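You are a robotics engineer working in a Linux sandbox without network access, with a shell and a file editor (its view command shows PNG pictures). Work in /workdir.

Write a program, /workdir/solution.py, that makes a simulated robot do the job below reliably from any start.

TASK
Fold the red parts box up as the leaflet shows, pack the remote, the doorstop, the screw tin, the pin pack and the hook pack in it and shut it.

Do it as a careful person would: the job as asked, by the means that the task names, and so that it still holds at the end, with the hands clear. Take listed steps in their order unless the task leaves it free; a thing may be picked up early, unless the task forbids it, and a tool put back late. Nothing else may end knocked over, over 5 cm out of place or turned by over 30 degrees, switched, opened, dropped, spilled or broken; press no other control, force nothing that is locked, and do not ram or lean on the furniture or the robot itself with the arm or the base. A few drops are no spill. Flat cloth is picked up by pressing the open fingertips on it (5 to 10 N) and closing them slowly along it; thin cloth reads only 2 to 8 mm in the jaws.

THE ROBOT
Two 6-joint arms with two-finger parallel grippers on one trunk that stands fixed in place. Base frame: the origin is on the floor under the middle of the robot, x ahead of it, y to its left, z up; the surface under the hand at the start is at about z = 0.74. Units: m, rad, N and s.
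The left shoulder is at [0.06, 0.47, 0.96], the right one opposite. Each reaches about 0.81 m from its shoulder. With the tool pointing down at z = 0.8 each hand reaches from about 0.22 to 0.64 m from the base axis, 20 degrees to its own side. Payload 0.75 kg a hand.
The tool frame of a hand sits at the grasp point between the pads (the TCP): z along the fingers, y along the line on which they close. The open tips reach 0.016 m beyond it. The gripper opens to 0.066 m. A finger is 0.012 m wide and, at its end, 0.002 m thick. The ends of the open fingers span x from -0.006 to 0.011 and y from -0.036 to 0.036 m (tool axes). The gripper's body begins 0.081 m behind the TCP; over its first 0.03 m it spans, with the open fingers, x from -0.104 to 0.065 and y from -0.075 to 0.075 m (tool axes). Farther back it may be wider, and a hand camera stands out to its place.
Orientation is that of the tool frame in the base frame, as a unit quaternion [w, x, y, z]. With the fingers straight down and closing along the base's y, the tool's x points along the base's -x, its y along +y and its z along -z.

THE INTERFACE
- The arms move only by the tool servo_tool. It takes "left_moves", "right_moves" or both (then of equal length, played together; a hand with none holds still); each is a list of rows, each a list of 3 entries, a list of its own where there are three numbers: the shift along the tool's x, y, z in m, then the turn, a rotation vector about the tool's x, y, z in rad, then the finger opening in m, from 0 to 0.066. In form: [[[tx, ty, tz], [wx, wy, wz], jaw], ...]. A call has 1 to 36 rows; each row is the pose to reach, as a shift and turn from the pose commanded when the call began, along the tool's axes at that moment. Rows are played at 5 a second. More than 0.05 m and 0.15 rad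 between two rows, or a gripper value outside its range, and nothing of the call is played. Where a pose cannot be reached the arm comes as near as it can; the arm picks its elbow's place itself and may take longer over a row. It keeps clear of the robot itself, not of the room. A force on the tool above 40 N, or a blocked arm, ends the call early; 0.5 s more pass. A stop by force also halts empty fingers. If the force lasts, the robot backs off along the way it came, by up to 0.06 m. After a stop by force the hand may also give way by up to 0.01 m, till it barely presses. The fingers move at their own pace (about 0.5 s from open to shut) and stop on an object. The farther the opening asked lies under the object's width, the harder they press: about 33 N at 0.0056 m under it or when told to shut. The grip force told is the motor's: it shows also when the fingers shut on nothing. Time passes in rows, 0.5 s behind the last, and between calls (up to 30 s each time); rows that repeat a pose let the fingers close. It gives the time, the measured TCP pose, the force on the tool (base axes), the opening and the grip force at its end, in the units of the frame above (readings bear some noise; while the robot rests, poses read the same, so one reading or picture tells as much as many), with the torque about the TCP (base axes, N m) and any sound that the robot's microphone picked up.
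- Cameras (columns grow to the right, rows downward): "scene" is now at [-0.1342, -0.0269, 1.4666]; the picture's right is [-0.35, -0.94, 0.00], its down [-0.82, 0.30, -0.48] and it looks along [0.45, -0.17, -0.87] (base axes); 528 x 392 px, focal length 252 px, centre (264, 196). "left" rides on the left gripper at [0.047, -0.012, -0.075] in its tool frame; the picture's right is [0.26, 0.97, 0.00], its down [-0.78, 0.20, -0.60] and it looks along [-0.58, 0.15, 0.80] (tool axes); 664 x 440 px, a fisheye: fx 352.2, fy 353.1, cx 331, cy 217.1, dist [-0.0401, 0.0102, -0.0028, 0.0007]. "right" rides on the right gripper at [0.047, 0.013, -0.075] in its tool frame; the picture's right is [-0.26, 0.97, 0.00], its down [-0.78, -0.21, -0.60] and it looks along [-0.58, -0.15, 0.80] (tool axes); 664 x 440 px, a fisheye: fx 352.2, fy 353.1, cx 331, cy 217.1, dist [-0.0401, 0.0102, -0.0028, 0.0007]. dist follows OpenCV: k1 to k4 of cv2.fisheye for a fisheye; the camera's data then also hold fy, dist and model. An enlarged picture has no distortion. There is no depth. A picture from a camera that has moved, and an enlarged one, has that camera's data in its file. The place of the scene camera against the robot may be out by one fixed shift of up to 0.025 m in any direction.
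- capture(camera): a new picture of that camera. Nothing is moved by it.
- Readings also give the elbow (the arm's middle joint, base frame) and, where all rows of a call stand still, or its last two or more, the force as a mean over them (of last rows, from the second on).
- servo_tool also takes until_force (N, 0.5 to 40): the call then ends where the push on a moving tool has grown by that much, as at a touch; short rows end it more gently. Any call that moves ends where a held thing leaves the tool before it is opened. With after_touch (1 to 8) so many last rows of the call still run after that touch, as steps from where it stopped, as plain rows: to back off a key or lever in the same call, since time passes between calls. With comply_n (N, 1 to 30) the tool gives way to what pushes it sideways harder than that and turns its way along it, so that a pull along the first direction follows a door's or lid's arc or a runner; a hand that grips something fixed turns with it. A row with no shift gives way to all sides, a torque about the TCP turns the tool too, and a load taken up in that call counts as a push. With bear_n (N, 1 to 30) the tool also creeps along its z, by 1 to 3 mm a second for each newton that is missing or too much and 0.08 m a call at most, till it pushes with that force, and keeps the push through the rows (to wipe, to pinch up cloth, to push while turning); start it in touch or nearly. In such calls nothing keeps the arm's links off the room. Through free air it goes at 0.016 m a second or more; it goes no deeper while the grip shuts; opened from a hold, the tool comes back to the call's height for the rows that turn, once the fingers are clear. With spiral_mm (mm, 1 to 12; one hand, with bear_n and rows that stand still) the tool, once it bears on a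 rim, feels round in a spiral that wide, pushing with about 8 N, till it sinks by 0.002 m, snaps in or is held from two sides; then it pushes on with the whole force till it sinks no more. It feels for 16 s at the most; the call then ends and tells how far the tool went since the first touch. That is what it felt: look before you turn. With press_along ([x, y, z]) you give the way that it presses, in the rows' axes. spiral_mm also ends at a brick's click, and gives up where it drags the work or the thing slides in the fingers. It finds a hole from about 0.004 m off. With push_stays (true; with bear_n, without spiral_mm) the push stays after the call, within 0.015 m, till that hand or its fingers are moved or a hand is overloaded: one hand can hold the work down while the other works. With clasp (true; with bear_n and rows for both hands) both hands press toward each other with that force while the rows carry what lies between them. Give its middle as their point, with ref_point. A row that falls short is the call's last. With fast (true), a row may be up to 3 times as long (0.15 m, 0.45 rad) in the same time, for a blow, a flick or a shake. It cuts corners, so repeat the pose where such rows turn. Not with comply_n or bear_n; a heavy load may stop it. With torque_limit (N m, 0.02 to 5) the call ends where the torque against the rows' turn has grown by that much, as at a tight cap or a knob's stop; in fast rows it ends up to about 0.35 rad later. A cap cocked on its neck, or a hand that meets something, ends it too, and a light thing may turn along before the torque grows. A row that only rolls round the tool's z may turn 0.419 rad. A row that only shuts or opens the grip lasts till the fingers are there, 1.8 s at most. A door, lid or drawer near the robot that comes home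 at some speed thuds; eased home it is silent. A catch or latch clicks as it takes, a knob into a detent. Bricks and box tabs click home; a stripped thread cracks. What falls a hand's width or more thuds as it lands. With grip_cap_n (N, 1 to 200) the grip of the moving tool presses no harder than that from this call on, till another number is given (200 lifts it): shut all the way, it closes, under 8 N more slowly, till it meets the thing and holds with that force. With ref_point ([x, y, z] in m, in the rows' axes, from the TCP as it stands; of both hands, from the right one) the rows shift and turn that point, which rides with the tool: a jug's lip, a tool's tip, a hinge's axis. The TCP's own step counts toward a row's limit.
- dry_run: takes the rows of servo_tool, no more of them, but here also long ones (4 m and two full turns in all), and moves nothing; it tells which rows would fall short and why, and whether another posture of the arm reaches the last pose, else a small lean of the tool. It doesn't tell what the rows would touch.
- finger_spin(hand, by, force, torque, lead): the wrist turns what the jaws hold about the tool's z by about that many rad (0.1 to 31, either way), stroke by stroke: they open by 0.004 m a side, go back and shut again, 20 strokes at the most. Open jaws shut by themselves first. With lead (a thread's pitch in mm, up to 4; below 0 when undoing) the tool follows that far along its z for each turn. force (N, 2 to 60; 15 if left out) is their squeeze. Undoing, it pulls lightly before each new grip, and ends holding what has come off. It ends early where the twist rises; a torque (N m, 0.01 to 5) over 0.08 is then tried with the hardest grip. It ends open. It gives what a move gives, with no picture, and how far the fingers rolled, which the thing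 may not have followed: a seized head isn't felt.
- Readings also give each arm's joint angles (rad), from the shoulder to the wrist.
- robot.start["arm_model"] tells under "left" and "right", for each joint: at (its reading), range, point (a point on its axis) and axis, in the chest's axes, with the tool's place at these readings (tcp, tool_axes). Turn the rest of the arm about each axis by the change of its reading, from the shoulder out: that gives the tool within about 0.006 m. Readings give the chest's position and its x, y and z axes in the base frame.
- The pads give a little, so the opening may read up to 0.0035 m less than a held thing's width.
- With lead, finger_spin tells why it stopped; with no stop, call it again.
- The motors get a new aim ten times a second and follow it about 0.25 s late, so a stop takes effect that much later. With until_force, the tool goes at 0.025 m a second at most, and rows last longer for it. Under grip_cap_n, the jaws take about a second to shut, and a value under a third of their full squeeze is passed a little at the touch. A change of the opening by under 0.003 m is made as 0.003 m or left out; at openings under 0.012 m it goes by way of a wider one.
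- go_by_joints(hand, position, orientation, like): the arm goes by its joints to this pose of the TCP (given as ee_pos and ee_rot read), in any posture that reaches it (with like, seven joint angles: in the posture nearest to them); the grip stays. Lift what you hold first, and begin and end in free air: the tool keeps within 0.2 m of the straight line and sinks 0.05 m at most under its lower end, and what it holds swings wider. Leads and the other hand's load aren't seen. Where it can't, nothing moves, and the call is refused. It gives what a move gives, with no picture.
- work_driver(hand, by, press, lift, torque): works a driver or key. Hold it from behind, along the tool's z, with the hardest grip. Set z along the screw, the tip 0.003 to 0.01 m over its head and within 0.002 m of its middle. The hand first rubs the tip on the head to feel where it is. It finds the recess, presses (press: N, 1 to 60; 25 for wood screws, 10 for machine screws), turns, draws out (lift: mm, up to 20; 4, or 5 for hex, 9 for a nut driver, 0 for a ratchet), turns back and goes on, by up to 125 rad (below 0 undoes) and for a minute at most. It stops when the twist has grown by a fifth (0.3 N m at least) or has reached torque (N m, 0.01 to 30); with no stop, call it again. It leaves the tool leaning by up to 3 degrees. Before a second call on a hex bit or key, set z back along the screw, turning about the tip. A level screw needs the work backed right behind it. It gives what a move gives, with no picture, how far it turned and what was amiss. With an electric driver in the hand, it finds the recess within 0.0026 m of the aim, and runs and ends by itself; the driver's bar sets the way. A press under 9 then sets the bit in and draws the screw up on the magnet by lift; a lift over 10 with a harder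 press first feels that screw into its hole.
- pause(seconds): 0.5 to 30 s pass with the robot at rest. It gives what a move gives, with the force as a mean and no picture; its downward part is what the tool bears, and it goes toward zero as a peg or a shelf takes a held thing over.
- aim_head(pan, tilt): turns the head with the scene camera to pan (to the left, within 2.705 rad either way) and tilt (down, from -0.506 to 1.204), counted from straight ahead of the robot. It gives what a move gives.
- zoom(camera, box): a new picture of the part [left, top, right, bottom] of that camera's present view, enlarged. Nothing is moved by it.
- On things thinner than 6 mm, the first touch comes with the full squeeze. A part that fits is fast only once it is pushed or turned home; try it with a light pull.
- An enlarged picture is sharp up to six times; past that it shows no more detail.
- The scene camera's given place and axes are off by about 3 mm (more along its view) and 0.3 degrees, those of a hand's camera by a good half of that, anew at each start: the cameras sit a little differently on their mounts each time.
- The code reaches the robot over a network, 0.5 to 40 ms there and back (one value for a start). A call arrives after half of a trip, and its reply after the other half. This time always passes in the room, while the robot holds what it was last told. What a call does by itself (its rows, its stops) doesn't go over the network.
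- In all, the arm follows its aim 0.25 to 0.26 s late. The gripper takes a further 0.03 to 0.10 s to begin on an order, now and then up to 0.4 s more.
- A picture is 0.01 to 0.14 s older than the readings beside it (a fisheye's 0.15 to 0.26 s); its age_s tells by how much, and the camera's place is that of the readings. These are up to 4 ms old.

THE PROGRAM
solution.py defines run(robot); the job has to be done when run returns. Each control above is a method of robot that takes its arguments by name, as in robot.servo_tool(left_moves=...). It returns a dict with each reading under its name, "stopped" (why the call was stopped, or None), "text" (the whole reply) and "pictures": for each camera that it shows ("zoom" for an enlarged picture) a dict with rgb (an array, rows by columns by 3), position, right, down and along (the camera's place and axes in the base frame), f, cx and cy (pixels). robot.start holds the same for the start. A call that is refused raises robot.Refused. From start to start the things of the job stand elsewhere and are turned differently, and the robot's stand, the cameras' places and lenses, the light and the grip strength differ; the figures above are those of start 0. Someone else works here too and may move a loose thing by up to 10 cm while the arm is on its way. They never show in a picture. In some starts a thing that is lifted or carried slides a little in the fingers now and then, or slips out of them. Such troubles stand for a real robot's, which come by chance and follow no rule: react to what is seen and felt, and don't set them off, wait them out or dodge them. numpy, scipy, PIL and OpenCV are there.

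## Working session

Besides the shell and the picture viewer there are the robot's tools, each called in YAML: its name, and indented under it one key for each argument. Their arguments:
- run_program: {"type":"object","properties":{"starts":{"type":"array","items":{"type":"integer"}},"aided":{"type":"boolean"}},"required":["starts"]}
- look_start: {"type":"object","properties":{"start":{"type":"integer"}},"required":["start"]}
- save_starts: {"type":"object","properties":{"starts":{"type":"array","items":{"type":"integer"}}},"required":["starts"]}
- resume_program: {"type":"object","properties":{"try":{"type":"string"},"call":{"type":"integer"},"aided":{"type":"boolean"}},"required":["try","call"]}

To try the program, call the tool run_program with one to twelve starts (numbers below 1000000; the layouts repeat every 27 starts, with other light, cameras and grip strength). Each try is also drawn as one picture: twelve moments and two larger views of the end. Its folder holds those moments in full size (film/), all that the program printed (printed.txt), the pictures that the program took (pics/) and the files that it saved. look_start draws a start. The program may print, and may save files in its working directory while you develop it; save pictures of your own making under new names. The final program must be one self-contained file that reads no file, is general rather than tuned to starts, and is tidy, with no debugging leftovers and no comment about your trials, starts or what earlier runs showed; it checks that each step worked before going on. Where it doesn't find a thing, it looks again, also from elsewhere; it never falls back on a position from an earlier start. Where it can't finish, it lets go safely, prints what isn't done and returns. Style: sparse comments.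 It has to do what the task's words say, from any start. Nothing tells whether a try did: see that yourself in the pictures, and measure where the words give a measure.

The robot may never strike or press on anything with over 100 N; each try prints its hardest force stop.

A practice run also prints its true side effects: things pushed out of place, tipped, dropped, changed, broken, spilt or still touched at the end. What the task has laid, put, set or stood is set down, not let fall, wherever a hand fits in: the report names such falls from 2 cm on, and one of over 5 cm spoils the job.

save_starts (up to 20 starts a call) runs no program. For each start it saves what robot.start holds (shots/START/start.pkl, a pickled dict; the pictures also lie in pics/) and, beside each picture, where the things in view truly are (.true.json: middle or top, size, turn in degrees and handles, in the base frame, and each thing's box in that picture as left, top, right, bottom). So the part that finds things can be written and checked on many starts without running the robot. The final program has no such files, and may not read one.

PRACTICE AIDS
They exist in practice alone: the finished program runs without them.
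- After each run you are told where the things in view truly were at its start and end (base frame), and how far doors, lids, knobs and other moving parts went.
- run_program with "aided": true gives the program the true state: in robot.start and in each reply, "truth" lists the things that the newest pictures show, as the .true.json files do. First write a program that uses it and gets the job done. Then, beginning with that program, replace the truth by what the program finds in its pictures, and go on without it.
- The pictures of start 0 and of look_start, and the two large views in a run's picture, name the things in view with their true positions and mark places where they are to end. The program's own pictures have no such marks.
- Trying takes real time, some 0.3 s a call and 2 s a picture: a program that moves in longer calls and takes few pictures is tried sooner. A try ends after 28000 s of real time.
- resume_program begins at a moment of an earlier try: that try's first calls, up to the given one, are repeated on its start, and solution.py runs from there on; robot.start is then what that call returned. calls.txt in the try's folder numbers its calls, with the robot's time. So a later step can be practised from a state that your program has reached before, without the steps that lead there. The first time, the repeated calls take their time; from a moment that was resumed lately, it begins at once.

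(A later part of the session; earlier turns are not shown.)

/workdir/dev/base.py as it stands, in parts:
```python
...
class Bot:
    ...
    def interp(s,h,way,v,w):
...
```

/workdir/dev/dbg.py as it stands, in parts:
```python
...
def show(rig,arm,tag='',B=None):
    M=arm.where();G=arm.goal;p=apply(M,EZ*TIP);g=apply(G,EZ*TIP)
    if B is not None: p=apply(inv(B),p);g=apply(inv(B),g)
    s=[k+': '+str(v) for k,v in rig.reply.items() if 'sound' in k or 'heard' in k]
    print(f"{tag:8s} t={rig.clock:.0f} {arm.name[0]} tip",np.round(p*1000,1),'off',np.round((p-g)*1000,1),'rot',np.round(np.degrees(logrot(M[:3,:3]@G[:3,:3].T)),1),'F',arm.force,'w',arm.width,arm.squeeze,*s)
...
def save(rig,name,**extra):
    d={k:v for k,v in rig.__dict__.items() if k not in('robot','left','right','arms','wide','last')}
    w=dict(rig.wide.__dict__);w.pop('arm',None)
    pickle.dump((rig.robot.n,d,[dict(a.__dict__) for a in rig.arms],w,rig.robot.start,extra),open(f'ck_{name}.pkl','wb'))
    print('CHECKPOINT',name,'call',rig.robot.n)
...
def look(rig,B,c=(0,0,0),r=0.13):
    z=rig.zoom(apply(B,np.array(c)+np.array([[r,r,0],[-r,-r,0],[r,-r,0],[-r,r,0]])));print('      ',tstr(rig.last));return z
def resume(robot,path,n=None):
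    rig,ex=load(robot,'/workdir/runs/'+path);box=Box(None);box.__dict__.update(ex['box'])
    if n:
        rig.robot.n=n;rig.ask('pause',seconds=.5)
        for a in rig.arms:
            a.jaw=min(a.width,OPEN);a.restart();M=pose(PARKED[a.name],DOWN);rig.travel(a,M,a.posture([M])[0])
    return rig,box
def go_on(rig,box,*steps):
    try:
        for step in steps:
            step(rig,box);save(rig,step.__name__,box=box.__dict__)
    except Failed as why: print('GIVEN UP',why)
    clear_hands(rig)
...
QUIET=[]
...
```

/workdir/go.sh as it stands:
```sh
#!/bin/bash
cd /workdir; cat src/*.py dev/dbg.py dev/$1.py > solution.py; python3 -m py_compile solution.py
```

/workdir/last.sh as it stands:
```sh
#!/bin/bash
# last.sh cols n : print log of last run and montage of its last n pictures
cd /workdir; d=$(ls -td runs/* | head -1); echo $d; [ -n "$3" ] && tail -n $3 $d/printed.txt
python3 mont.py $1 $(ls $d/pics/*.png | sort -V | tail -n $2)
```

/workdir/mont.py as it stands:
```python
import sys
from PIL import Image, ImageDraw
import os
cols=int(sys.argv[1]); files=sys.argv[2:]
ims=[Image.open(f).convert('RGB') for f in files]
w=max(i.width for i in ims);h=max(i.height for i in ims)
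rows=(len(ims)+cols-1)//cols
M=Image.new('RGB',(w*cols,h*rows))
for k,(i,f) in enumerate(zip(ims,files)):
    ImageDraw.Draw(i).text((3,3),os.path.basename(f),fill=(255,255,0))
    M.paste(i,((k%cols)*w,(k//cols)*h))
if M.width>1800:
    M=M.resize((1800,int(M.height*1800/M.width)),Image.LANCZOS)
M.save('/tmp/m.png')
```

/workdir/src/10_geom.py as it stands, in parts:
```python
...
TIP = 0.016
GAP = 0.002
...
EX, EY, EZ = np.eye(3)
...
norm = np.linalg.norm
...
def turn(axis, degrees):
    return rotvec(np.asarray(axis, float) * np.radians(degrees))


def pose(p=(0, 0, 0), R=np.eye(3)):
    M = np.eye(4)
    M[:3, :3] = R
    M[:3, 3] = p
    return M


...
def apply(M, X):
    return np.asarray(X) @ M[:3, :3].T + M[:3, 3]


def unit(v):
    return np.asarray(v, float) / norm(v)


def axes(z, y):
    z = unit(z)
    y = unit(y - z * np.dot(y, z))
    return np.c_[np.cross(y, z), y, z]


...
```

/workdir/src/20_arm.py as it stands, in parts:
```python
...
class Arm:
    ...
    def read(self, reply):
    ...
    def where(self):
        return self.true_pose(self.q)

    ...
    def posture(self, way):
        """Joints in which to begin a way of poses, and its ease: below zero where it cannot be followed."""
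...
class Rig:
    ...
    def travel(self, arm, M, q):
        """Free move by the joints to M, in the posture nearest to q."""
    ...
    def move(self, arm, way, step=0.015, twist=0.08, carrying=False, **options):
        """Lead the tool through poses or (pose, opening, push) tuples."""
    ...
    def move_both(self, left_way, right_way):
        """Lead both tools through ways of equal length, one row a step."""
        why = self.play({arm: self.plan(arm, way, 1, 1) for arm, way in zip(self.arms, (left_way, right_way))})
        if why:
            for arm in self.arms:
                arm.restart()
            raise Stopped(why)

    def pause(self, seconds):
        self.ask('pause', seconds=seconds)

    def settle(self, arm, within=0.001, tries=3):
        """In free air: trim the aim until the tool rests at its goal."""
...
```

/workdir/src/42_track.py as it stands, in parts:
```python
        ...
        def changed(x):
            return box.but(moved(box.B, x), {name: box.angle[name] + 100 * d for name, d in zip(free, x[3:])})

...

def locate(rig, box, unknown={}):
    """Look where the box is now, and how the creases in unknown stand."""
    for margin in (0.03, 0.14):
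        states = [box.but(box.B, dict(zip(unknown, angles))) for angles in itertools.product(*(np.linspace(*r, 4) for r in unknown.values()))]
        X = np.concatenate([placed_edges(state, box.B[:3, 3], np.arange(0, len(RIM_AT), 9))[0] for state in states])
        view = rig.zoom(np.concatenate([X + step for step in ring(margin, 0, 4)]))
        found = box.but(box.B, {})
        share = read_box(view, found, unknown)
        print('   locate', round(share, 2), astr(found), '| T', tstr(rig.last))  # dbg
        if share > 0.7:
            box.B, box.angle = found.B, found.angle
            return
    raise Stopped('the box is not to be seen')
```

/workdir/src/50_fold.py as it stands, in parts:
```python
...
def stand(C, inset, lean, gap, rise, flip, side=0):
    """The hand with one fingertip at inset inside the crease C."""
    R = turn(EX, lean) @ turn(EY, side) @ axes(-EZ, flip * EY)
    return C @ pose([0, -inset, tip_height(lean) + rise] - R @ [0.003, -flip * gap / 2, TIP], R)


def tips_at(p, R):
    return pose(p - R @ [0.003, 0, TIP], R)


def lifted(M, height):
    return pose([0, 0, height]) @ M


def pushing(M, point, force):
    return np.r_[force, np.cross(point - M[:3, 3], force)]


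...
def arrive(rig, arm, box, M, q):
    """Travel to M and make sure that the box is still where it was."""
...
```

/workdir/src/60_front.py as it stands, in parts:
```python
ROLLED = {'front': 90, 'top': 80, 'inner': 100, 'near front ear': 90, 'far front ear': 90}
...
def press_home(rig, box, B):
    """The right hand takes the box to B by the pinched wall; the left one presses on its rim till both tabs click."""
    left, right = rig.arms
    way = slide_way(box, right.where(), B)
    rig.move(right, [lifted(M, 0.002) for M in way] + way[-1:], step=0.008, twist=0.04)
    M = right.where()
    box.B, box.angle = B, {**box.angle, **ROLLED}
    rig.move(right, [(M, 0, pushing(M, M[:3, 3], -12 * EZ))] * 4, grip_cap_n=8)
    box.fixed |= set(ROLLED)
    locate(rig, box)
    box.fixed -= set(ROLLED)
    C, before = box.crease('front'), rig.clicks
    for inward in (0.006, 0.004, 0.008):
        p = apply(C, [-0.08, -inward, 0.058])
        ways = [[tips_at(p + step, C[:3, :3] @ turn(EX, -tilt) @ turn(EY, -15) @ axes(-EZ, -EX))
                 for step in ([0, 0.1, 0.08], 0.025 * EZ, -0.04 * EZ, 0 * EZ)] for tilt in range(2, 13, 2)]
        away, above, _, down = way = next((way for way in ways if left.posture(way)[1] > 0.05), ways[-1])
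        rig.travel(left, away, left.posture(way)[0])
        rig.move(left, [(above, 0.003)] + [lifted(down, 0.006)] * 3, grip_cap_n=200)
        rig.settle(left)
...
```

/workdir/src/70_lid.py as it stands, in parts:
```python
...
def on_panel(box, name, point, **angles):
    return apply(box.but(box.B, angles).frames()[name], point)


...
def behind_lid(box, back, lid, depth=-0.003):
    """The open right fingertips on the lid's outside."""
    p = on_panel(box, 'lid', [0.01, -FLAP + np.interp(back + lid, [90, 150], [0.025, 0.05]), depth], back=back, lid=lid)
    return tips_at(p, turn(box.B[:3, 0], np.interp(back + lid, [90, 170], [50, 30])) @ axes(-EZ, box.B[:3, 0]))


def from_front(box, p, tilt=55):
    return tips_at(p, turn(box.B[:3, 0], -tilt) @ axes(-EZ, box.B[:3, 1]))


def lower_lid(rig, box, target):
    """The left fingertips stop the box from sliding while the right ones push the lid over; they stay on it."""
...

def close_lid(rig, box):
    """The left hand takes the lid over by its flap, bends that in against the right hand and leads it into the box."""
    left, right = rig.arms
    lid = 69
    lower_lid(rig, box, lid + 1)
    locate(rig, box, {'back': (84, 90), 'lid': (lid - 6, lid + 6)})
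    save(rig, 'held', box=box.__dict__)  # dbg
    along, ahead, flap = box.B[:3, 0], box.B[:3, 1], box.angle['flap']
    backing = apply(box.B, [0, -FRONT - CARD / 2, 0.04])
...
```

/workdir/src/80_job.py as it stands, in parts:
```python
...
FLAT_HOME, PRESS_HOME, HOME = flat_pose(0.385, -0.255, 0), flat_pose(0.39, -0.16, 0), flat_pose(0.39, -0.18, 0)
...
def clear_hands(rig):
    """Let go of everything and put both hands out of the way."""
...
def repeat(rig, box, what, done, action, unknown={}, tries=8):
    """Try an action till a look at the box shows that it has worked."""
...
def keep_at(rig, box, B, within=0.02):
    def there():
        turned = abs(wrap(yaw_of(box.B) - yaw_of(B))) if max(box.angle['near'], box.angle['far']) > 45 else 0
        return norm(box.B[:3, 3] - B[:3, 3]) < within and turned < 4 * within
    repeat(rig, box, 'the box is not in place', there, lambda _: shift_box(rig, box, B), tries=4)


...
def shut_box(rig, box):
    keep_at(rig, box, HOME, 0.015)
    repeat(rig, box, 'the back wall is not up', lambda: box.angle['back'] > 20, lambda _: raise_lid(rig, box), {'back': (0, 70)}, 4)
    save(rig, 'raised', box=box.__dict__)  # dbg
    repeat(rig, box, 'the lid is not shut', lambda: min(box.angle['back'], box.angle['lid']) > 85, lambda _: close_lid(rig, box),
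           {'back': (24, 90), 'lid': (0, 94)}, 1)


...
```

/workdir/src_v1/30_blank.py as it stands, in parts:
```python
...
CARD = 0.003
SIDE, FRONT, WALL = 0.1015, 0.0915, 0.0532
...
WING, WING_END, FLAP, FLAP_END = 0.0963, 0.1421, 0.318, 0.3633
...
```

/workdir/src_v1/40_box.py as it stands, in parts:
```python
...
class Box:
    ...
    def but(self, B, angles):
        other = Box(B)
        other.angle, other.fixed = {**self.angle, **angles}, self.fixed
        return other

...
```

View /tmp/m.png

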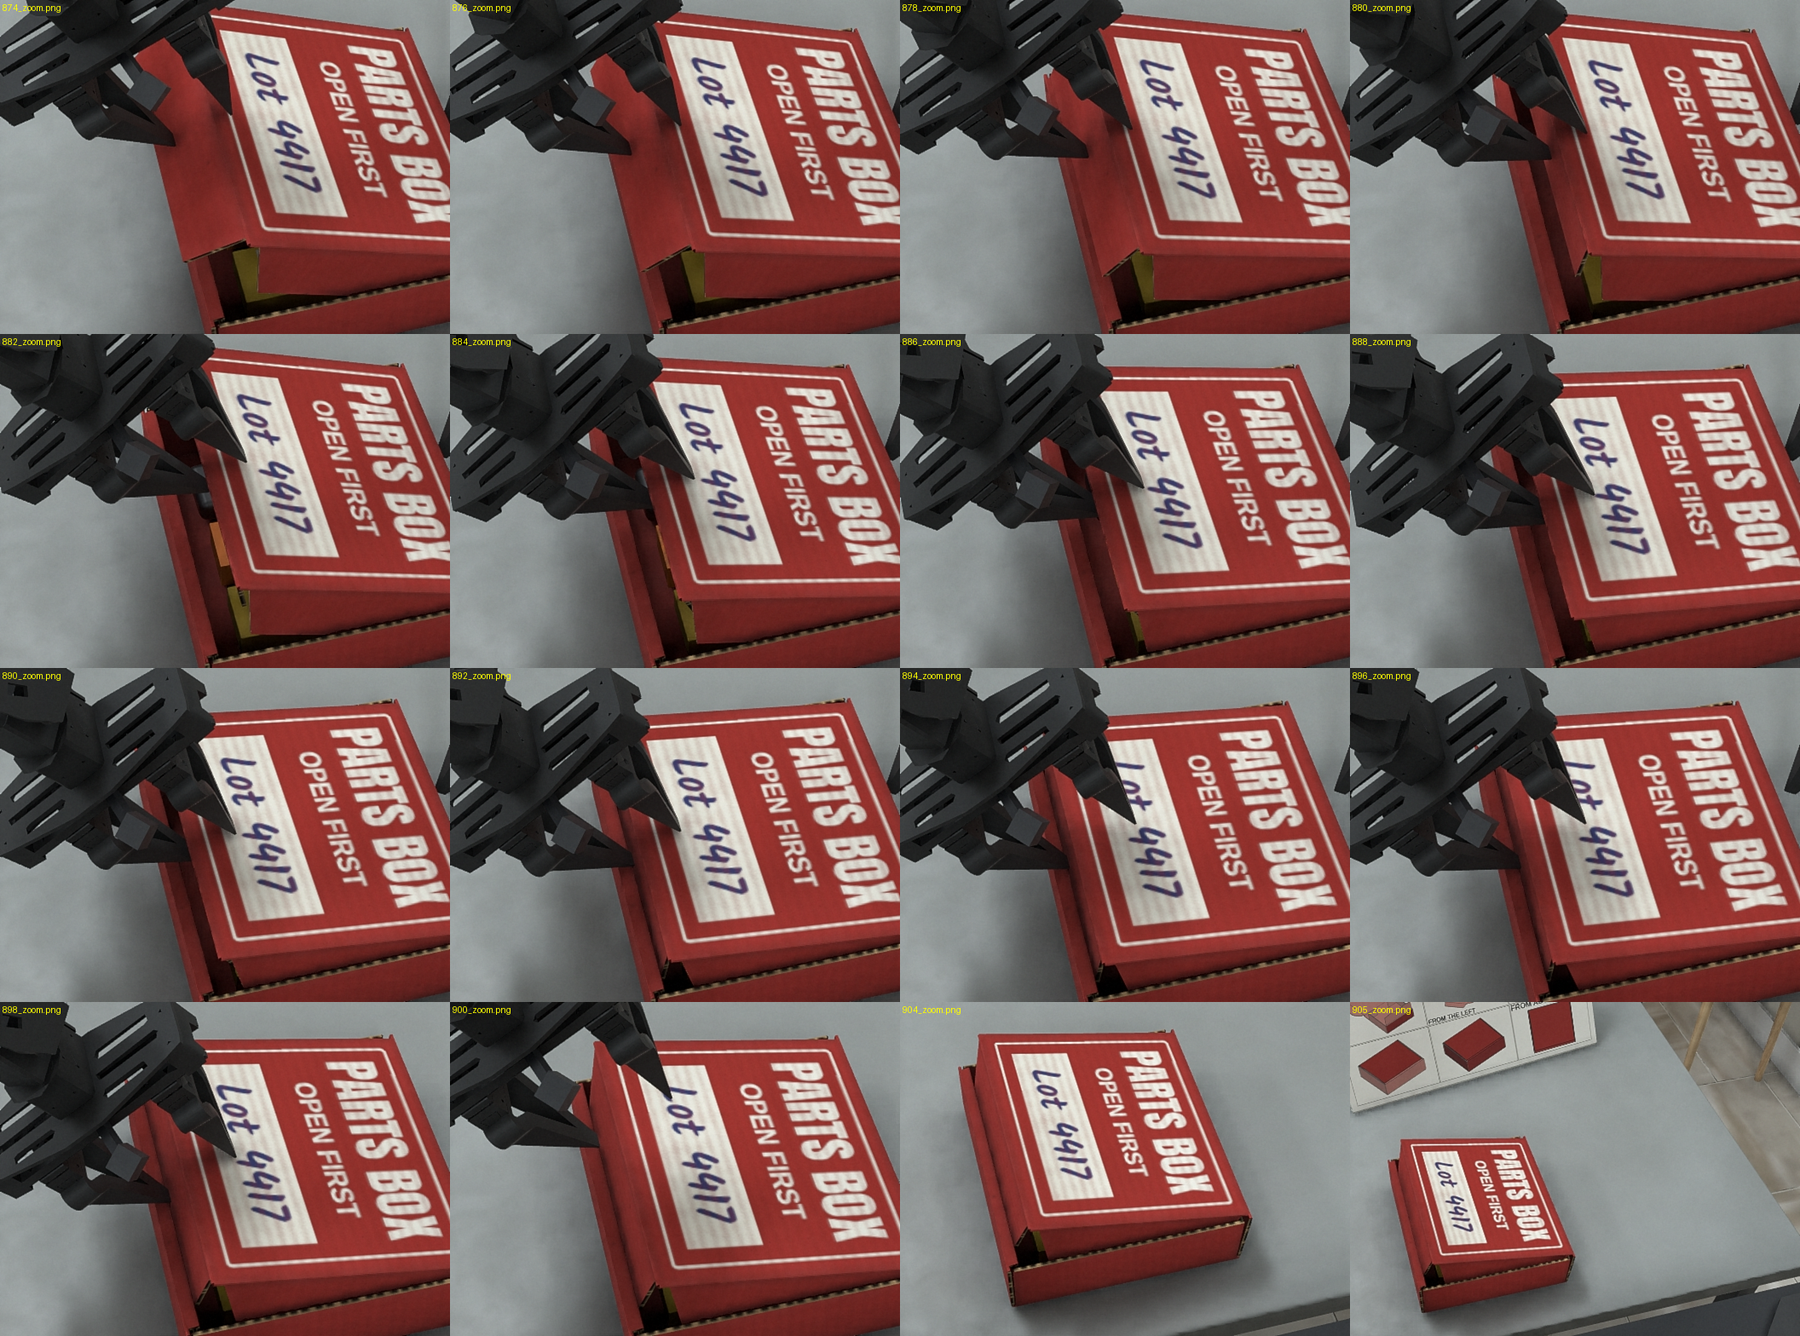

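```bash
cd /workdir && tail -5 runs/065_start4/calls.txt && cat > dev/e33.py <<'EOF'
def run(robot):
    rig,box=resume(robot,'065_start4/ck_behind.pkl',904)
    QUIET.extend(['front','inner','top','near front ear','far front ear','near back ear','far back ear','near','far'])
    locate(rig,box,{'back': (60, 90), 'lid': (60, 94)})
    arm=rig.right
    def at(lid,back,force=0.):
        p=on_panel(box,'lid',[0,-FLAP+0.025,0],back=back,lid=lid)
        M=tips_at(p,axes(-EZ,box.B[:3,0]))
        return M,0.05,pushing(M,p,-force*EZ)
    b,l=box.angle['back'],box.angle['lid']
    top=lifted(at(l,b)[0],.06)
    rig.travel(arm,top,arm.posture([top,at(90,90)[0]])[0])
    rig.move(arm,[(lifted(at(l,b)[0],.01),.05),at(l,b)],grip_cap_n=200)
    for t,f in((.25,1),(.5,2),(.75,3),(1,4),(1,8),(1,12),(1,16)):
        rig.move(arm,[at(l+(90-l)*t,b+(90-b)*t,f)]*2,step=.005)
        show(rig,arm,f'{t} {f}',box.B);look(rig,box.B,(0,0,.03),.13)
    rig.pause(3)
    rig.move(arm,[at(90,90),at(86,90),top],step=.008)
    clear_hands(rig);look(rig,box.B,(0,0,.03),.13);rig.pause(30);look(rig,box.B,(0,0,.03),.13);locate(rig,box,{'back': (24, 90), 'lid': (0, 94)})
EOF
./go.sh e33
```

```text
826 1330.8 s go_by_joints
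827 1332.7 s go_by_joints
828 1353.2 s pause
829 1353.3 s zoom
830 1353.3 s zoom
```

resume_program:
  try: "065_start4"
  call: 836
  aided: true

```text
refused: call: 1 to 830 in that try
```

```bash
cd /workdir && sed -i "s/ck_behind.pkl',904/ck_behind.pkl',828/" dev/e33.py && ./go.sh e33
```

```text
(no output)
```

resume_program:
  try: "065_start4"
  call: 828
  aided: true

```text
start 4: the program ran to its end; ended at 1409 s after 27 calls; force stops 0; side effects: none; picture: runs/066_start4/film.png
truly, at the start (base frame, m): red parts box middle [0.404, -0.175, 0.741], turned 174.0 degrees; remote middle [0.368, 0.081, 0.749], turned 91.0 degrees; red parts box inside top [0.404, -0.177, 0.743], turned 174.0 degrees; doorstop middle [0.33, 0.168, 0.751], turned -145.0 degrees; screw tin middle [0.478, 0.163, 0.75], turned -118.0 degrees; pin pack middle [0.584, 0.048, 0.75], turned 72.0 degrees; hook pack middle [0.697, 0.181, 0.75], turned 92.0 degrees; red parts box right side middle [0.277, -0.162, 0.741], turned to 0.0 degrees (shut 90.0, open 0.0); red parts box right front ear middle [0.289, -0.045, 0.741], turned to -0.0 degrees (shut 90.0, open 0.0); red parts box front wall middle [0.416, -0.057, 0.741], turned to -0.0 degrees (shut 90.0, open 0.0); red parts box right back ear middle [0.265, -0.279, 0.741], turned to 0.0 degrees (shut 90.0, open 0.0); red parts box back wall middle [0.393, -0.293, 0.741], turned to -0.0 degrees (shut 90.0, open 0.0); red parts box wall top middle [0.419, -0.027, 0.741], turned to -0.0 degrees (shut 90.0, open 0.0); red parts box inner wall middle [0.422, 0.002, 0.741], turned to -0.0 degrees (shut 90.0, open 0.0); red parts box left side middle [0.532, -0.188, 0.741], turned to 0.0 degrees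 (shut 90.0, open 0.0); red parts box left front ear middle [0.544, -0.071, 0.741], turned to -0.0 degrees (shut 90.0, open 0.0)
truly, at the end (base frame, m): red parts box middle [0.395, -0.156, 0.741], turned 180.0 degrees; remote middle [0.453, -0.159, 0.752], turned 1.0 degrees; red parts box inside top [0.395, -0.158, 0.743], turned 180.0 degrees; doorstop middle [0.396, -0.136, 0.754], turned 89.0 degrees; pin pack middle [0.343, -0.121, 0.753], turned 0.0 degrees; tension knob middle [0.33, 0.43, 0.752], turned 90.0 degrees; top hub middle [0.33, 0.34, 0.756], turned 90.0 degrees; worn brake middle [0.33, 0.525, 0.756], turned 90.0 degrees; new brake middle [0.44, 0.34, 0.756], turned 90.0 degrees; film dispenser stand middle [0.455, 0.475, 0.817], turned -90.0 degrees; narrow film roll middle [0.54, 0.34, 0.79], turned 90.0 degrees
truly, parts that move: red parts box right side turns from 90 (shut) to 0 (open) degrees: 0 at the start, 0 to 89.7 on the way, 89.7 at the end; red parts box right front ear turns from 90 (shut) to 0 (open) degrees: -0 at the start, -0 to 89.6 on the way, 89.6 at the end; red parts box front wall turns from 90 (shut) to 0 (open) degrees: -0 at the start, -0 to 90.4 on the way, 89.6 at the end; red parts box right back ear turns from 90 (shut) to 0 (open) degrees: 0 at the start, 0 to 0 on the way, 0 at the end; red parts box back wall turns from 90 (shut) to 0 (open) degrees: -0 at the start, -0 to 90.5 on the way, 87.8 at the end; red parts box wall top turns from 90 (shut) to 0 (open) degrees: -0 at the start, -0 to 78.7 on the way, 78.6 at the end; red parts box inner wall turns from 90 (shut) to 0 (open) degrees: -0 at the start, -0 to 100.5 on the way, 100.5 at the end; red parts box left side turns from 90 (shut) to 0 (open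) degrees: 0 at the start, 0 to 89.7 on the way, 89.7 at the end
   locate 0.75 [ 0.39  -0.158] -0.4 back=87 lid=80 near=88 nbe=89 far=89 fbe=91 | T [0.395, -0.156, 0.741] 0/0 
0.25 1   t=1362 r tip [-0.8 48.4 81. ] off [-0.8 -1.2  0.3] rot [-0.2  0.1  0.1] F [-4.2 -4.6  3.7] w 0.0501 0.0
       [0.395, -0.156, 0.741] 0/0 back=87 fw=90 flap=92 lid=84 nw=92
0.5 2    t=1363 r tip [-0.9 49.7 71.6] off [-0.9 -1.8 -1. ] rot [-0.4  0.3  0.1] F [-7.1 -7.5  2.9] w 0.0501 0.1
       [0.395, -0.156, 0.741] 0/0 back=87 fw=90 flap=91 lid=87 nw=92
0.75 3   t=1364 r tip [-0.4 51.6 62.8] off [-0.4 -1.3 -1.6] rot [-0.3  0.1  0.1] F [-3.3 -6.2  3.1] w 0.0501 0.3
       [0.395, -0.156, 0.741] 0/0 back=88 fw=90 flap=89 lid=90 nw=92
1 4      t=1366 r tip [ 0.3 53.  54.7] off [ 0.3 -0.9 -1.4] rot [-0.2 -0.  -0.1] F [1.  1.2 4.4] w 0.0501 0.0
       [0.395, -0.156, 0.741] 0/0 back=88 fw=90 flap=87 lid=93 nw=92
1 8      t=1367 r tip [-0.4 52.3 51. ] off [-0.4 -1.6 -5.1] rot [-0.3  0.  -0.3] F [-0.5 -0.8  6.3] w 0.0501 0.0
       [0.395, -0.156, 0.741] 0/0 back=88 fw=90 flap=86 lid=94 nw=92
1 12     t=1368 r tip [-0.4 52.  50.8] off [-0.4 -1.9 -5.3] rot [-0.4  0.1 -0.2] F [-1.1 -0.4  8.9] w 0.0501 0.1
       [0.395, -0.156, 0.741] 0/0 back=88 fw=90 flap=85 lid=94 nw=92
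1 16     t=1369 r tip [-0.3 52.  50.7] off [-0.3 -1.9 -5.4] rot [-0.4  0.1 -0.2] F [ 3.4  2.8 15.6] w 0.0501 0.1
       [0.395, -0.156, 0.741] 0/0 back=88 fw=90 flap=85 lid=94 nw=92
       [0.395, -0.156, 0.741] 0/0 
       [0.395, -0.156, 0.741] 0/0 
   locate 0.78 [ 0.391 -0.157] -0.2 back=88 lid=92 near=88 nbe=89 far=91 fbe=91 | T [0.395, -0.156, 0.741] 0/0
```

```bash
cd /workdir && ./last.sh 3 6
```

```text
runs/066_start4
```

View /tmp/m.png

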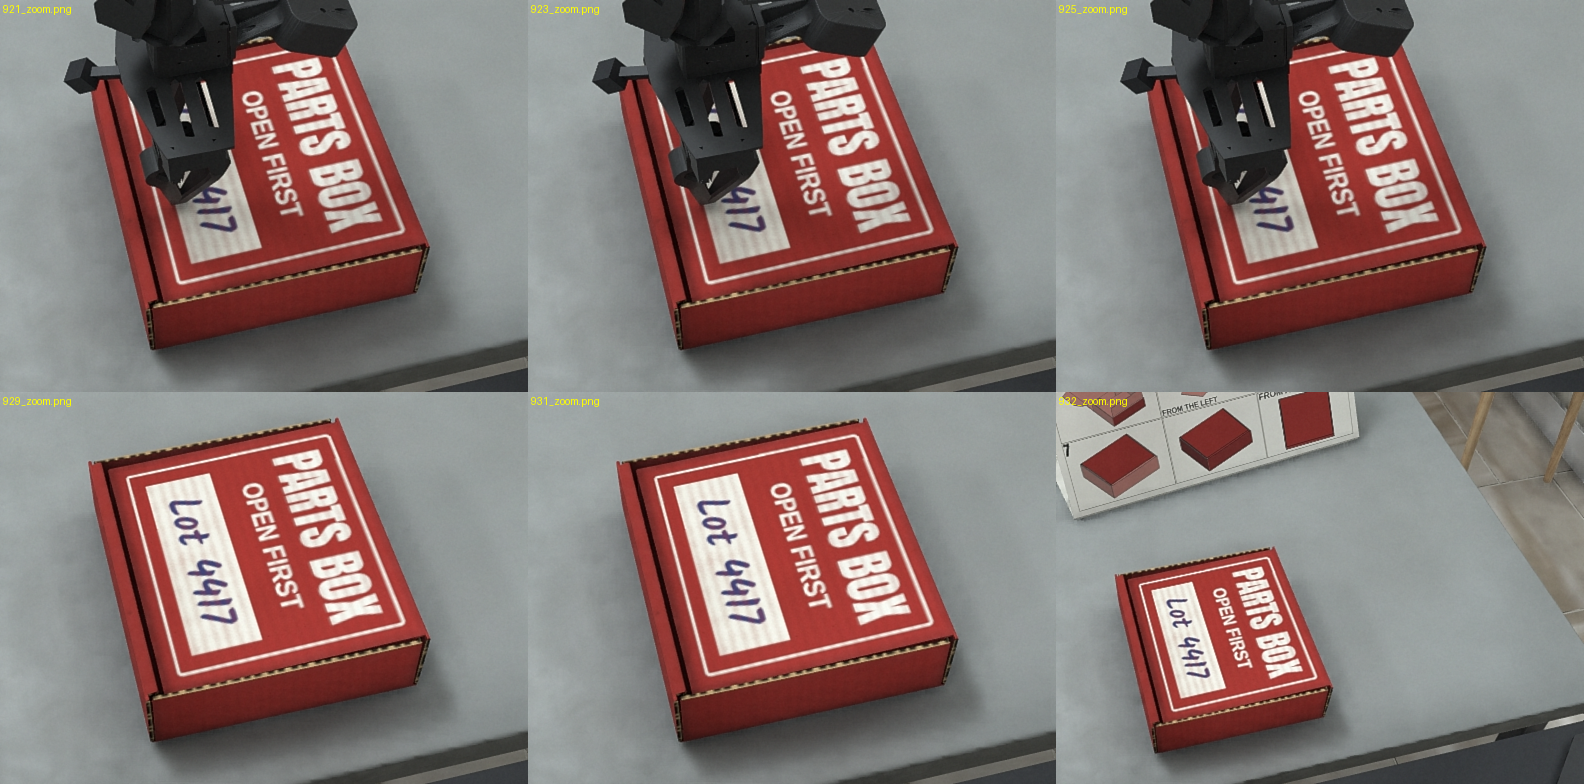

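View /workdir/runs/066_start4/film.png

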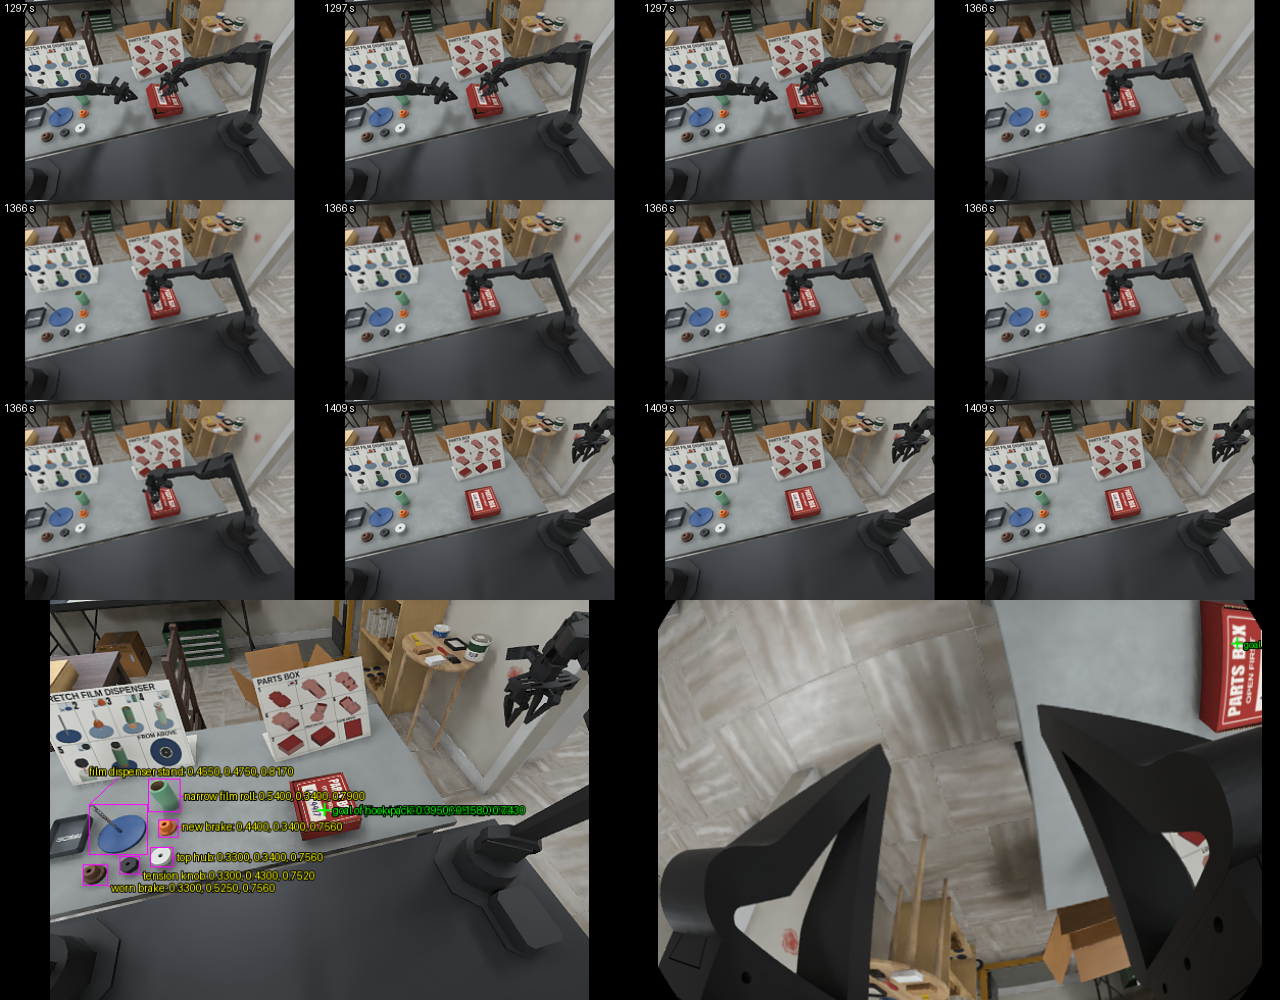

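```bash
cd /workdir && grep -h "nbe" runs/05[89]_start4/printed.txt runs/06[01]_start4/printed.txt | tail -5; ls runs/066_start4 runs/061_start4; grep -l "back ear" runs/*/*.txt | head
```

```text
   locate 0.83 [0.406 0.131] -6.7 back=44 lid=47 near=88 nbe=83 far=90 fbe=93 | T [0.409, 0.131, 0.741] -7/0 back=44 far=89 fw=90 flap=58 lid=47 near=89 nw=92
   locate 0.86 [0.402 0.14 ] -8.2 back=45 lid=47 near=88 nbe=84 far=90 fbe=97 | T [0.406, 0.14, 0.741] -8/0 
   locate 0.83 [0.402 0.14 ] -8.3 back=45 lid=46 near=88 nbe=81 far=89 fbe=97 | T [0.406, 0.14, 0.741] -8/0 back=46 far=89 fw=90 flap=58 lid=46 nw=92
   locate 0.82 [0.409 0.177] -8.8 back=45 lid=48 near=88 nbe=81 far=90 fbe=97 | T [0.412, 0.177, 0.741] -9/0 back=45 far=89 fw=90 flap=58 lid=47 near=89 nw=92
   locate 0.82 [0.406 0.185] -10.5 back=42 lid=46 near=88 nbe=83 far=89 fbe=100 | T [0.409, 0.184, 0.741] -10/0 near=89 nw=92
runs/061_start4:
calls.txt
ck_over.pkl
film
film.png
pics
printed.txt
solution.py
trace.txt

runs/066_start4:
calls.txt
film
film.png
pics
printed.txt
solution.py
trace.txt
runs/002_start4/printed.txt
runs/007_start4/printed.txt
runs/008_start4/printed.txt
runs/009_start4/printed.txt
runs/010_start4/printed.txt
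runs/012_start4/printed.txt
runs/013_start4/printed.txt
runs/039_start4/printed.txt
runs/041_start4/printed.txt
runs/042_start4/printed.txt
```

```bash
cd /workdir && for r in 041 042 053 058; do echo == $r; grep -ho "T \[.*" runs/${r}_start4/printed.txt | grep nbe | tail -3;  grep -h "nbe" runs/${r}_start4/trace.txt | tail -2; done; ls runs | wc -l
```

```text
== 041
216 t=384 servo r n=4 p=[ 476. -165.  872.] z=[-0.08  0.02 -1.  ] w=0.0252 0.1 F=[1.2, 0.7, -6.2] | [0.4, -0.254, 0.742] 1/0 far=80 fbe=89 ffe=86 front=-1 inner=1 near=84 nbe=90 nfe=-3
218 t=386 servo l n=6 p=[322. -71. 860.] z=[ 0.13 -0.26 -0.96] w=0.0031 0.0 F=[0.4, -1.7, -6.4] | [0.401, -0.254, 0.742] 1/0 far=80 fbe=89 ffe=86 front=-1 near=84 nbe=90 nfe=-3
== 042
230 t=416 servo l n=6 p=[465. -64. 859.] z=[ 0.28 -0.36 -0.89] w=0.0031 0.1 F=[1.2, -2.4, -5.5] | [0.399, -0.257, 0.742] 0/0 far=80 fbe=89 ffe=86 front=-1 near=84 nbe=90 nfe=85
231 t=418 go_by l n=0 p=[ 224.  419. 1080.] z=[ 0.03 -0.   -1.  ] w=0.0031 0.1 F=[4.6, -2.3, 2.6] | [0.399, -0.257, 0.742] 0/0 far=80 fbe=89 ffe=86 front=-1 near=84 nbe=90 nfe=85
== 053
== 058
T [0.408, -0.175, 0.742] 7/0 far=89 fbe=89 fw=92 flap=62 near=89 nbe=90 nw=92
T [0.408, -0.175, 0.742] 7/0 far=89 fbe=89 front=90 inner=100 near=89 nbe=90 nfe=90 top=79
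T [0.396, -0.177, 0.742] 0/0 far=89 fbe=89 front=90 inner=100 near=89 nbe=90 nfe=90 top=79
739 t=1221 servo r n=3 p=[ 344. -210.  791.] z=[ 0.01  0.01 -1.  ] w=0.0507 0.1 F=[0.0, -1.1, -6.8] | [0.398, -0.176, 0.741] 0/0 far=89 fbe=89 front=90 inner=100 near=89 nbe=90 nfe=90 nw=92 top=79
740 t=1222 servo r n=3 p=[ 343. -209.  851.] z=[ 0.01  0.02 -1.  ] w=0.0507 0.2 F=[0.4, 0.5, -5.6] | [0.398, -0.176, 0.741] 0/0 far=89 fbe=89 front=90 inner=100 near=89 nbe=90 nfe=90 nw=92 top=79
76
```

```bash
cd /workdir && python3 - <<'EOF'
s=open('src/70_lid.py').read()
i=s.index('def close_lid')
s=s[:i]+'''def tuck_flap(rig, box, bend):
    """One left finger keeps the lid down while the other bends the flap in, against the right hand, and leads it into the box."""
    left, right = rig.arms
    lid, flap = 68, box.angle['flap']
    lower_lid(rig, box, lid + 2)
    locate(rig, box, {'back': (84, 90), 'lid': (lid - 6, lid + 6), 'flap': (flap - 4, flap + 12)})
    save(rig, 'held', box=box.__dict__)  # dbg
    along, ahead, flap = box.B[:3, 0], box.B[:3, 1], box.angle['flap']
    backing = apply(box.B, [0, -FRONT - CARD / 2, 0.04])
    R = turn(along, 35) @ axes(-EZ, along)
    behind = pose(backing - R @ [0.009 if R[2, 0] > 0 else -0.001, 0, TIP], R)

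    def on_flap(lid, flap, force=0., off=0.):
        p = on_panel(box, 'flap', [0, -FLAP - 0.026, -0.001 - off], back=90, lid=lid, flap=flap)
        gap = np.interp(flap, [65, 90], [0.04, 0.031])
        M = from_front(box, p, np.interp(flap, [65, 105], [28, 42])) @ pose([0, -gap / 2, 0])
        return M, gap - GAP, pushing(M, p, force * unit(backing + 0.012 * EZ - p))

    def bear(start, end):
        stages = [*np.linspace(start, end, 4)[1:], end]
        rig.move_both([on_flap(*stage) for stage in stages],
                      [(behind, 0.05, pushing(behind, backing, stage[2] * ahead)) for stage in stages])
        return (left.where() - left.goal - right.where() + right.goal)[:3, 3] @ ahead

    rig.move(left, [on_flap(lid, flap, 0, 0.025), on_flap(lid, flap, 0, 0.008)])
    rig.settle(left)
    rig.move(left, [on_flap(lid, flap)] * 2, step=0.004)
    rig.move(right, [lifted(right.goal, 0.025), pose(0.06 * EZ - 0.03 * ahead) @ behind, pose(-0.025 * ahead) @ behind])
    rig.move(right, [behind] * 2, step=0.006)
    more, stage = 0, (lid, flap, 0)
    for lid, angle in [(lid, a) for a in np.linspace(flap, bend, 5)[1:]] + [(a, bend) for a in (lid, 72, 76, 79)]:
        last, stage = stage, (lid, angle, np.clip(0.09 * (angle - flap) + more, 0, 12))
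        too_wide = bear(last, stage)
        more += 300 * (too_wide - 0.001)
        print('   tuck', np.round(stage, 1), round(too_wide * 1000, 1), np.round((left.where() - left.goal)[:3, 3] * 1000, 1), end='');look(rig, box.B, (0, 0, .06), .12)  # dbg
    bear(stage, (lid, 92, 0))
    box.angle.update(back=90, lid=lid + 1, flap=max(flap, 0.58 * bend))
    show(rig, left, 'eased', box.B);look(rig, box.B, (0, 0, .06), .12)  # dbg
    rig.move(right, [pose(-0.02 * ahead) @ behind, pose(0.06 * EZ - 0.02 * ahead) @ behind, behind_lid(box, 90, lid, -0.025)])
    rig.move(right, [behind_lid(box, 90, lid + 2)] * 2, step=0.005)
    show(rig, right, 'on lid', box.B);look(rig, box.B, (0, 0, .06), .12)  # dbg
    rig.move(left, [left.goal @ pose([0, 0, -0.05]), pose(0.05 * ahead + 0.1 * EZ) @ left.goal])


def press_lid(rig, box):
    """Press the lid home, step by step as long as it gives way."""
    arm, back, lid = rig.right, box.angle['back'], box.angle['lid']
    if norm(arm.goal[:3, 3] - behind_lid(box, back, lid)[:3, 3]) > 0.03:
        above = behind_lid(box, back, lid, -0.06)
        arrive(rig, arm, box, above, arm.posture([above, behind_lid(box, 90, 90)])[0])
        rig.move(arm, [(behind_lid(box, back, lid, -0.01), 0.05)], grip_cap_n=200)
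    for t in np.linspace(0, 1, 5)[1:]:
        M = behind_lid(box, back + t * (90 - back), lid + t * (90 - lid))
        rig.move(arm, [(M, 0.05, pushing(M, M[:3, 3], -3 * EZ))] * 2, step=0.005)
        show(rig, arm, 'press', box.B);look(rig, box.B, (0, 0, .06), .12)  # dbg
        if (arm.where() - M)[2, 3] > 0.009:
            break
    rig.pause(3)
    rig.move(arm, [lifted(arm.goal, 0.02), lifted(arm.goal, 0.08)], step=0.01)
    clear_hands(rig)
    rig.pause(5)
'''
open('src/70_lid.py','w').write(s)
s=open('src/80_job.py').read()
a=s.index("    repeat(rig, box, 'the lid is not shut'");b=s.index('\n\n\nSTEPS')
s=s[:a]+'''
    def down():
        return box.angle['back'] + box.angle['lid']

    def action(attempt):
        if down() < 160:
            keep_at(rig, box, HOME, 0.015)
            tuck_flap(rig, box, 110 + 3 * attempt)
        press_lid(rig, box)
    repeat(rig, box, 'the lid is not shut', lambda: down() > 176, action, {'back': (24, 90), 'lid': (0, 94)}, 6)'''+s[b:]
open('src/80_job.py','w').write(s)
EOF
cat > dev/e34.py <<'EOF'
def run(robot):
    rig,box=resume(robot,'062_start4/ck_raised.pkl')
    QUIET.extend(['front','inner','top','near front ear','far front ear','near back ear','far back ear','near','far'])
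    go_on(rig,box,shut_box)
    look(rig,box.B,(0,0,.03),.13)
EOF
./go.sh e34
```

```text
(no output)
```

resume_program:
  try: "062_start4"
  call: 783
  aided: true

```text
start 4: the program ran to its end; ended at 1351 s after 52 calls; force stops 0; side effects: none; picture: runs/067_start4/film.png
truly, at the start (base frame, m): red parts box middle [0.404, -0.175, 0.741], turned 174.0 degrees; remote middle [0.368, 0.081, 0.749], turned 91.0 degrees; red parts box inside top [0.404, -0.177, 0.743], turned 174.0 degrees; doorstop middle [0.33, 0.168, 0.751], turned -145.0 degrees; screw tin middle [0.478, 0.163, 0.75], turned -118.0 degrees; pin pack middle [0.584, 0.048, 0.75], turned 72.0 degrees; hook pack middle [0.697, 0.181, 0.75], turned 92.0 degrees; red parts box right side middle [0.277, -0.162, 0.741], turned to 0.0 degrees (shut 90.0, open 0.0); red parts box right front ear middle [0.289, -0.045, 0.741], turned to -0.0 degrees (shut 90.0, open 0.0); red parts box front wall middle [0.416, -0.057, 0.741], turned to -0.0 degrees (shut 90.0, open 0.0); red parts box right back ear middle [0.265, -0.279, 0.741], turned to 0.0 degrees (shut 90.0, open 0.0); red parts box back wall middle [0.393, -0.293, 0.741], turned to -0.0 degrees (shut 90.0, open 0.0); red parts box wall top middle [0.419, -0.027, 0.741], turned to -0.0 degrees (shut 90.0, open 0.0); red parts box inner wall middle [0.422, 0.002, 0.741], turned to -0.0 degrees (shut 90.0, open 0.0); red parts box left side middle [0.532, -0.188, 0.741], turned to 0.0 degrees (shut 90.0, open 0.0); red parts box left front ear middle [0.544, -0.071, 0.741], turned to -0.0 degrees (shut 90.0, open 0.0)
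truly, at the end (base frame, m): red parts box middle [0.396, -0.17, 0.741], turned 179.0 degrees; remote middle [0.454, -0.173, 0.752], turned 1.0 degrees; red parts box inside top [0.396, -0.172, 0.743], turned 179.0 degrees; doorstop middle [0.397, -0.15, 0.754], turned 89.0 degrees; screw tin middle [0.401, -0.226, 0.753], turned 134.0 degrees; pin pack middle [0.345, -0.135, 0.753], turned 0.0 degrees; hook pack middle [0.342, -0.208, 0.753], turned 0.0 degrees; tension knob middle [0.33, 0.43, 0.752], turned 90.0 degrees; top hub middle [0.33, 0.34, 0.756], turned 90.0 degrees; worn brake middle [0.33, 0.525, 0.756], turned 90.0 degrees; new brake middle [0.44, 0.34, 0.756], turned 90.0 degrees; film dispenser stand middle [0.455, 0.475, 0.817], turned -90.0 degrees; narrow film roll middle [0.54, 0.34, 0.79], turned 90.0 degrees
truly, parts that move: red parts box right side turns from 90 (shut) to 0 (open) degrees: 0 at the start, 0 to 88.6 on the way, 88.6 at the end; red parts box right front ear turns from 90 (shut) to 0 (open) degrees: -0 at the start, -0 to 89.9 on the way, 89.6 at the end; red parts box front wall turns from 90 (shut) to 0 (open) degrees: -0 at the start, -0 to 89.6 on the way, 89.6 at the end; red parts box right back ear turns from 90 (shut) to 0 (open) degrees: 0 at the start, 0 to 90.3 on the way, 90.3 at the end; red parts box back wall turns from 90 (shut) to 0 (open) degrees: -0 at the start, -0 to 90.5 on the way, 88.9 at the end; red parts box wall top turns from 90 (shut) to 0 (open) degrees: -0 at the start, -0 to 78.7 on the way, 78.7 at the end; red parts box inner wall turns from 90 (shut) to 0 (open) degrees: -0 at the start, -0 to 100.4 on the way, 100.4 at the end; red parts box left side turns from 90 (shut) to 0 (open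) degrees: 0 at the start, 0 to 89.4 on the way, 89.4 at the end
is not shut 0 t=1274
   locate 0.96 [ 0.392 -0.176] -0.3 back=31 near=87 nbe=91 far=89 fbe=90 | T [0.396, -0.175, 0.741] 0/0 
pushed   t=1293 r tip [ 11.7  20.6 100.2] off [1.7 0.2 0.8] rot [-0.2 -0.2  0.1] F [-5.9 -3.2  2. ] w 0.0504 0.3
       [0.396, -0.175, 0.741] 0/0 fw=90 flap=62 lid=68 nw=92
   locate 0.78 [ 0.392 -0.171] -0.4 back=85 lid=74 near=88 nbe=89 far=88 fbe=90 | T [0.396, -0.175, 0.741] 0/0 fw=90 flap=62 lid=68 nw=92
CHECKPOINT held call 793
   tuck [68.  75.1  1. ] 3.6 [-1.6  0.5 -2.9]       [0.396, -0.173, 0.741] -1/0 back=90 flap=72 lid=68
   tuck [68.  86.7  2.9] -0.3 [-3.  -1.6 -2. ]       [0.395, -0.171, 0.741] 0/0 back=90 flap=88 lid=69
   tuck [68.  98.4  3.5] -2.4 [-4.9 -3.1 -2.1]       [0.395, -0.171, 0.741] 0/0 back=90 flap=104 lid=68
   tuck [ 68.  110.    3.6] -3.5 [-4.9 -4.1  0.4]       [0.396, -0.17, 0.741] -1/0 back=90 flap=116 lid=68
   tuck [ 68.  110.    2.2] -3.3 [-4.8 -4.   0.5]       [0.396, -0.17, 0.741] -1/0 back=90 flap=117 lid=68
   tuck [ 72.  110.    0.9] -1.1 [-4.3 -1.9  0.7]       [0.396, -0.17, 0.741] -1/0 back=90 flap=113 lid=72
   tuck [ 76.  110.    0.3] 1.0 [-4.2 -1.   0. ]       [0.396, -0.17, 0.741] -1/0 back=89 flap=110 lid=78
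   tuck [ 79.  110.    0.3] 2.1 [-3.5 -0.1 -1. ]       [0.396, -0.17, 0.741] -1/0 back=88 flap=107 lid=82
eased    t=1319 l tip [ 3.3 72.6 72.1] off [ 0.3 -0.4  0.3] rot [-0.2 -0.1 -0.1] F [-8.7 10.8  2.6] w 0.028 0.0
       [0.396, -0.17, 0.741] -1/0 back=89 flap=94 lid=84
on lid   t=1325 r tip [10.8 27.2 77.4] off [0.8 0.2 0.6] rot [ 0.2 -0.   0.1] F [-3.8 -2.8  3.6] w 0.0501 0.1
       [0.396, -0.17, 0.741] -1/0 fw=90 flap=92 lid=84
press    t=1328 r tip [11.1 28.2 73.1] off [ 1.1  0.6 -0.6] rot [ 0.2 -0.1 -0.1] F [ 1.3 -0.3  3.9] w 0.0501 0.0
       [0.396, -0.17, 0.741] -1/0 fw=90 flap=92 lid=86 nw=92
press    t=1330 r tip [10.8 28.1 67.9] off [ 0.8 -0.3 -0.4] rot [-0.2 -0.1 -0.1] F [-2.6 -1.5  4.6] w 0.0501 0.1
       [0.396, -0.17, 0.741] -1/0 fw=90 flap=91 lid=88 nw=92
press    t=1331 r tip [10.6 29.3 62.2] off [ 0.6  0.3 -0.8] rot [-0.1 -0.1 -0. ] F [-0.5 -0.4  4.8] w 0.0501 0.5
       [0.396, -0.17, 0.741] -1/0 fw=90 flap=89 lid=90 nw=92
press    t=1332 r tip [10.8 29.9 57.7] off [0.8 0.6 0.1] rot [ 0.1 -0.4 -0.1] F [3.  0.3 4.1] w 0.0501 0.1
       [0.396, -0.17, 0.741] -1/0 fw=90 flap=88 lid=92
   locate 0.78 [ 0.392 -0.172] -0.6 back=88 lid=92 near=88 nbe=90 far=91 fbe=90 | T [0.396, -0.17, 0.741] -1/0 
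CHECKPOINT shut_box call 834
       [0.396, -0.17, 0.741] -1/0
```

```bash
cd /workdir && python3 - <<'EOF'
s=open('src/70_lid.py').read()
s=s.replace("""    locate(rig, box, {'back': (84, 90), 'lid': (lid - 6, lid + 6), 'flap': (flap - 4, flap + 12)})
""","""    box.angle['back'] = 90
    locate(rig, box, {'lid': (lid - 6, lid + 6), 'flap': (flap - 4, flap + 12)}, ['back'])
""")
open('src/70_lid.py','w').write(s)
s=open('src/42_track.py').read()
s=s.replace('''def locate(rig, box, unknown={}):
    """Look where the box is now, and how the creases in unknown stand."""''','''def locate(rig, box, unknown={}, held=()):
    """Look where the box is now, and how the creases in unknown stand; those in held have not changed."""''')
s=s.replace("""        found = box.but(box.B, {})
""","""        found = box.but(box.B, {})
        found.fixed = box.fixed | set(held)
""")
open('src/42_track.py','w').write(s)
s=open('src/60_front.py').read()
s=s.replace("""    box.fixed |= set(ROLLED)
    locate(rig, box)
    box.fixed -= set(ROLLED)
""","""    locate(rig, box, held=ROLLED)
""")
open('src/60_front.py','w').write(s)
EOF
cat dev/full.py; ./go.sh full
```

```text
(no output)
```

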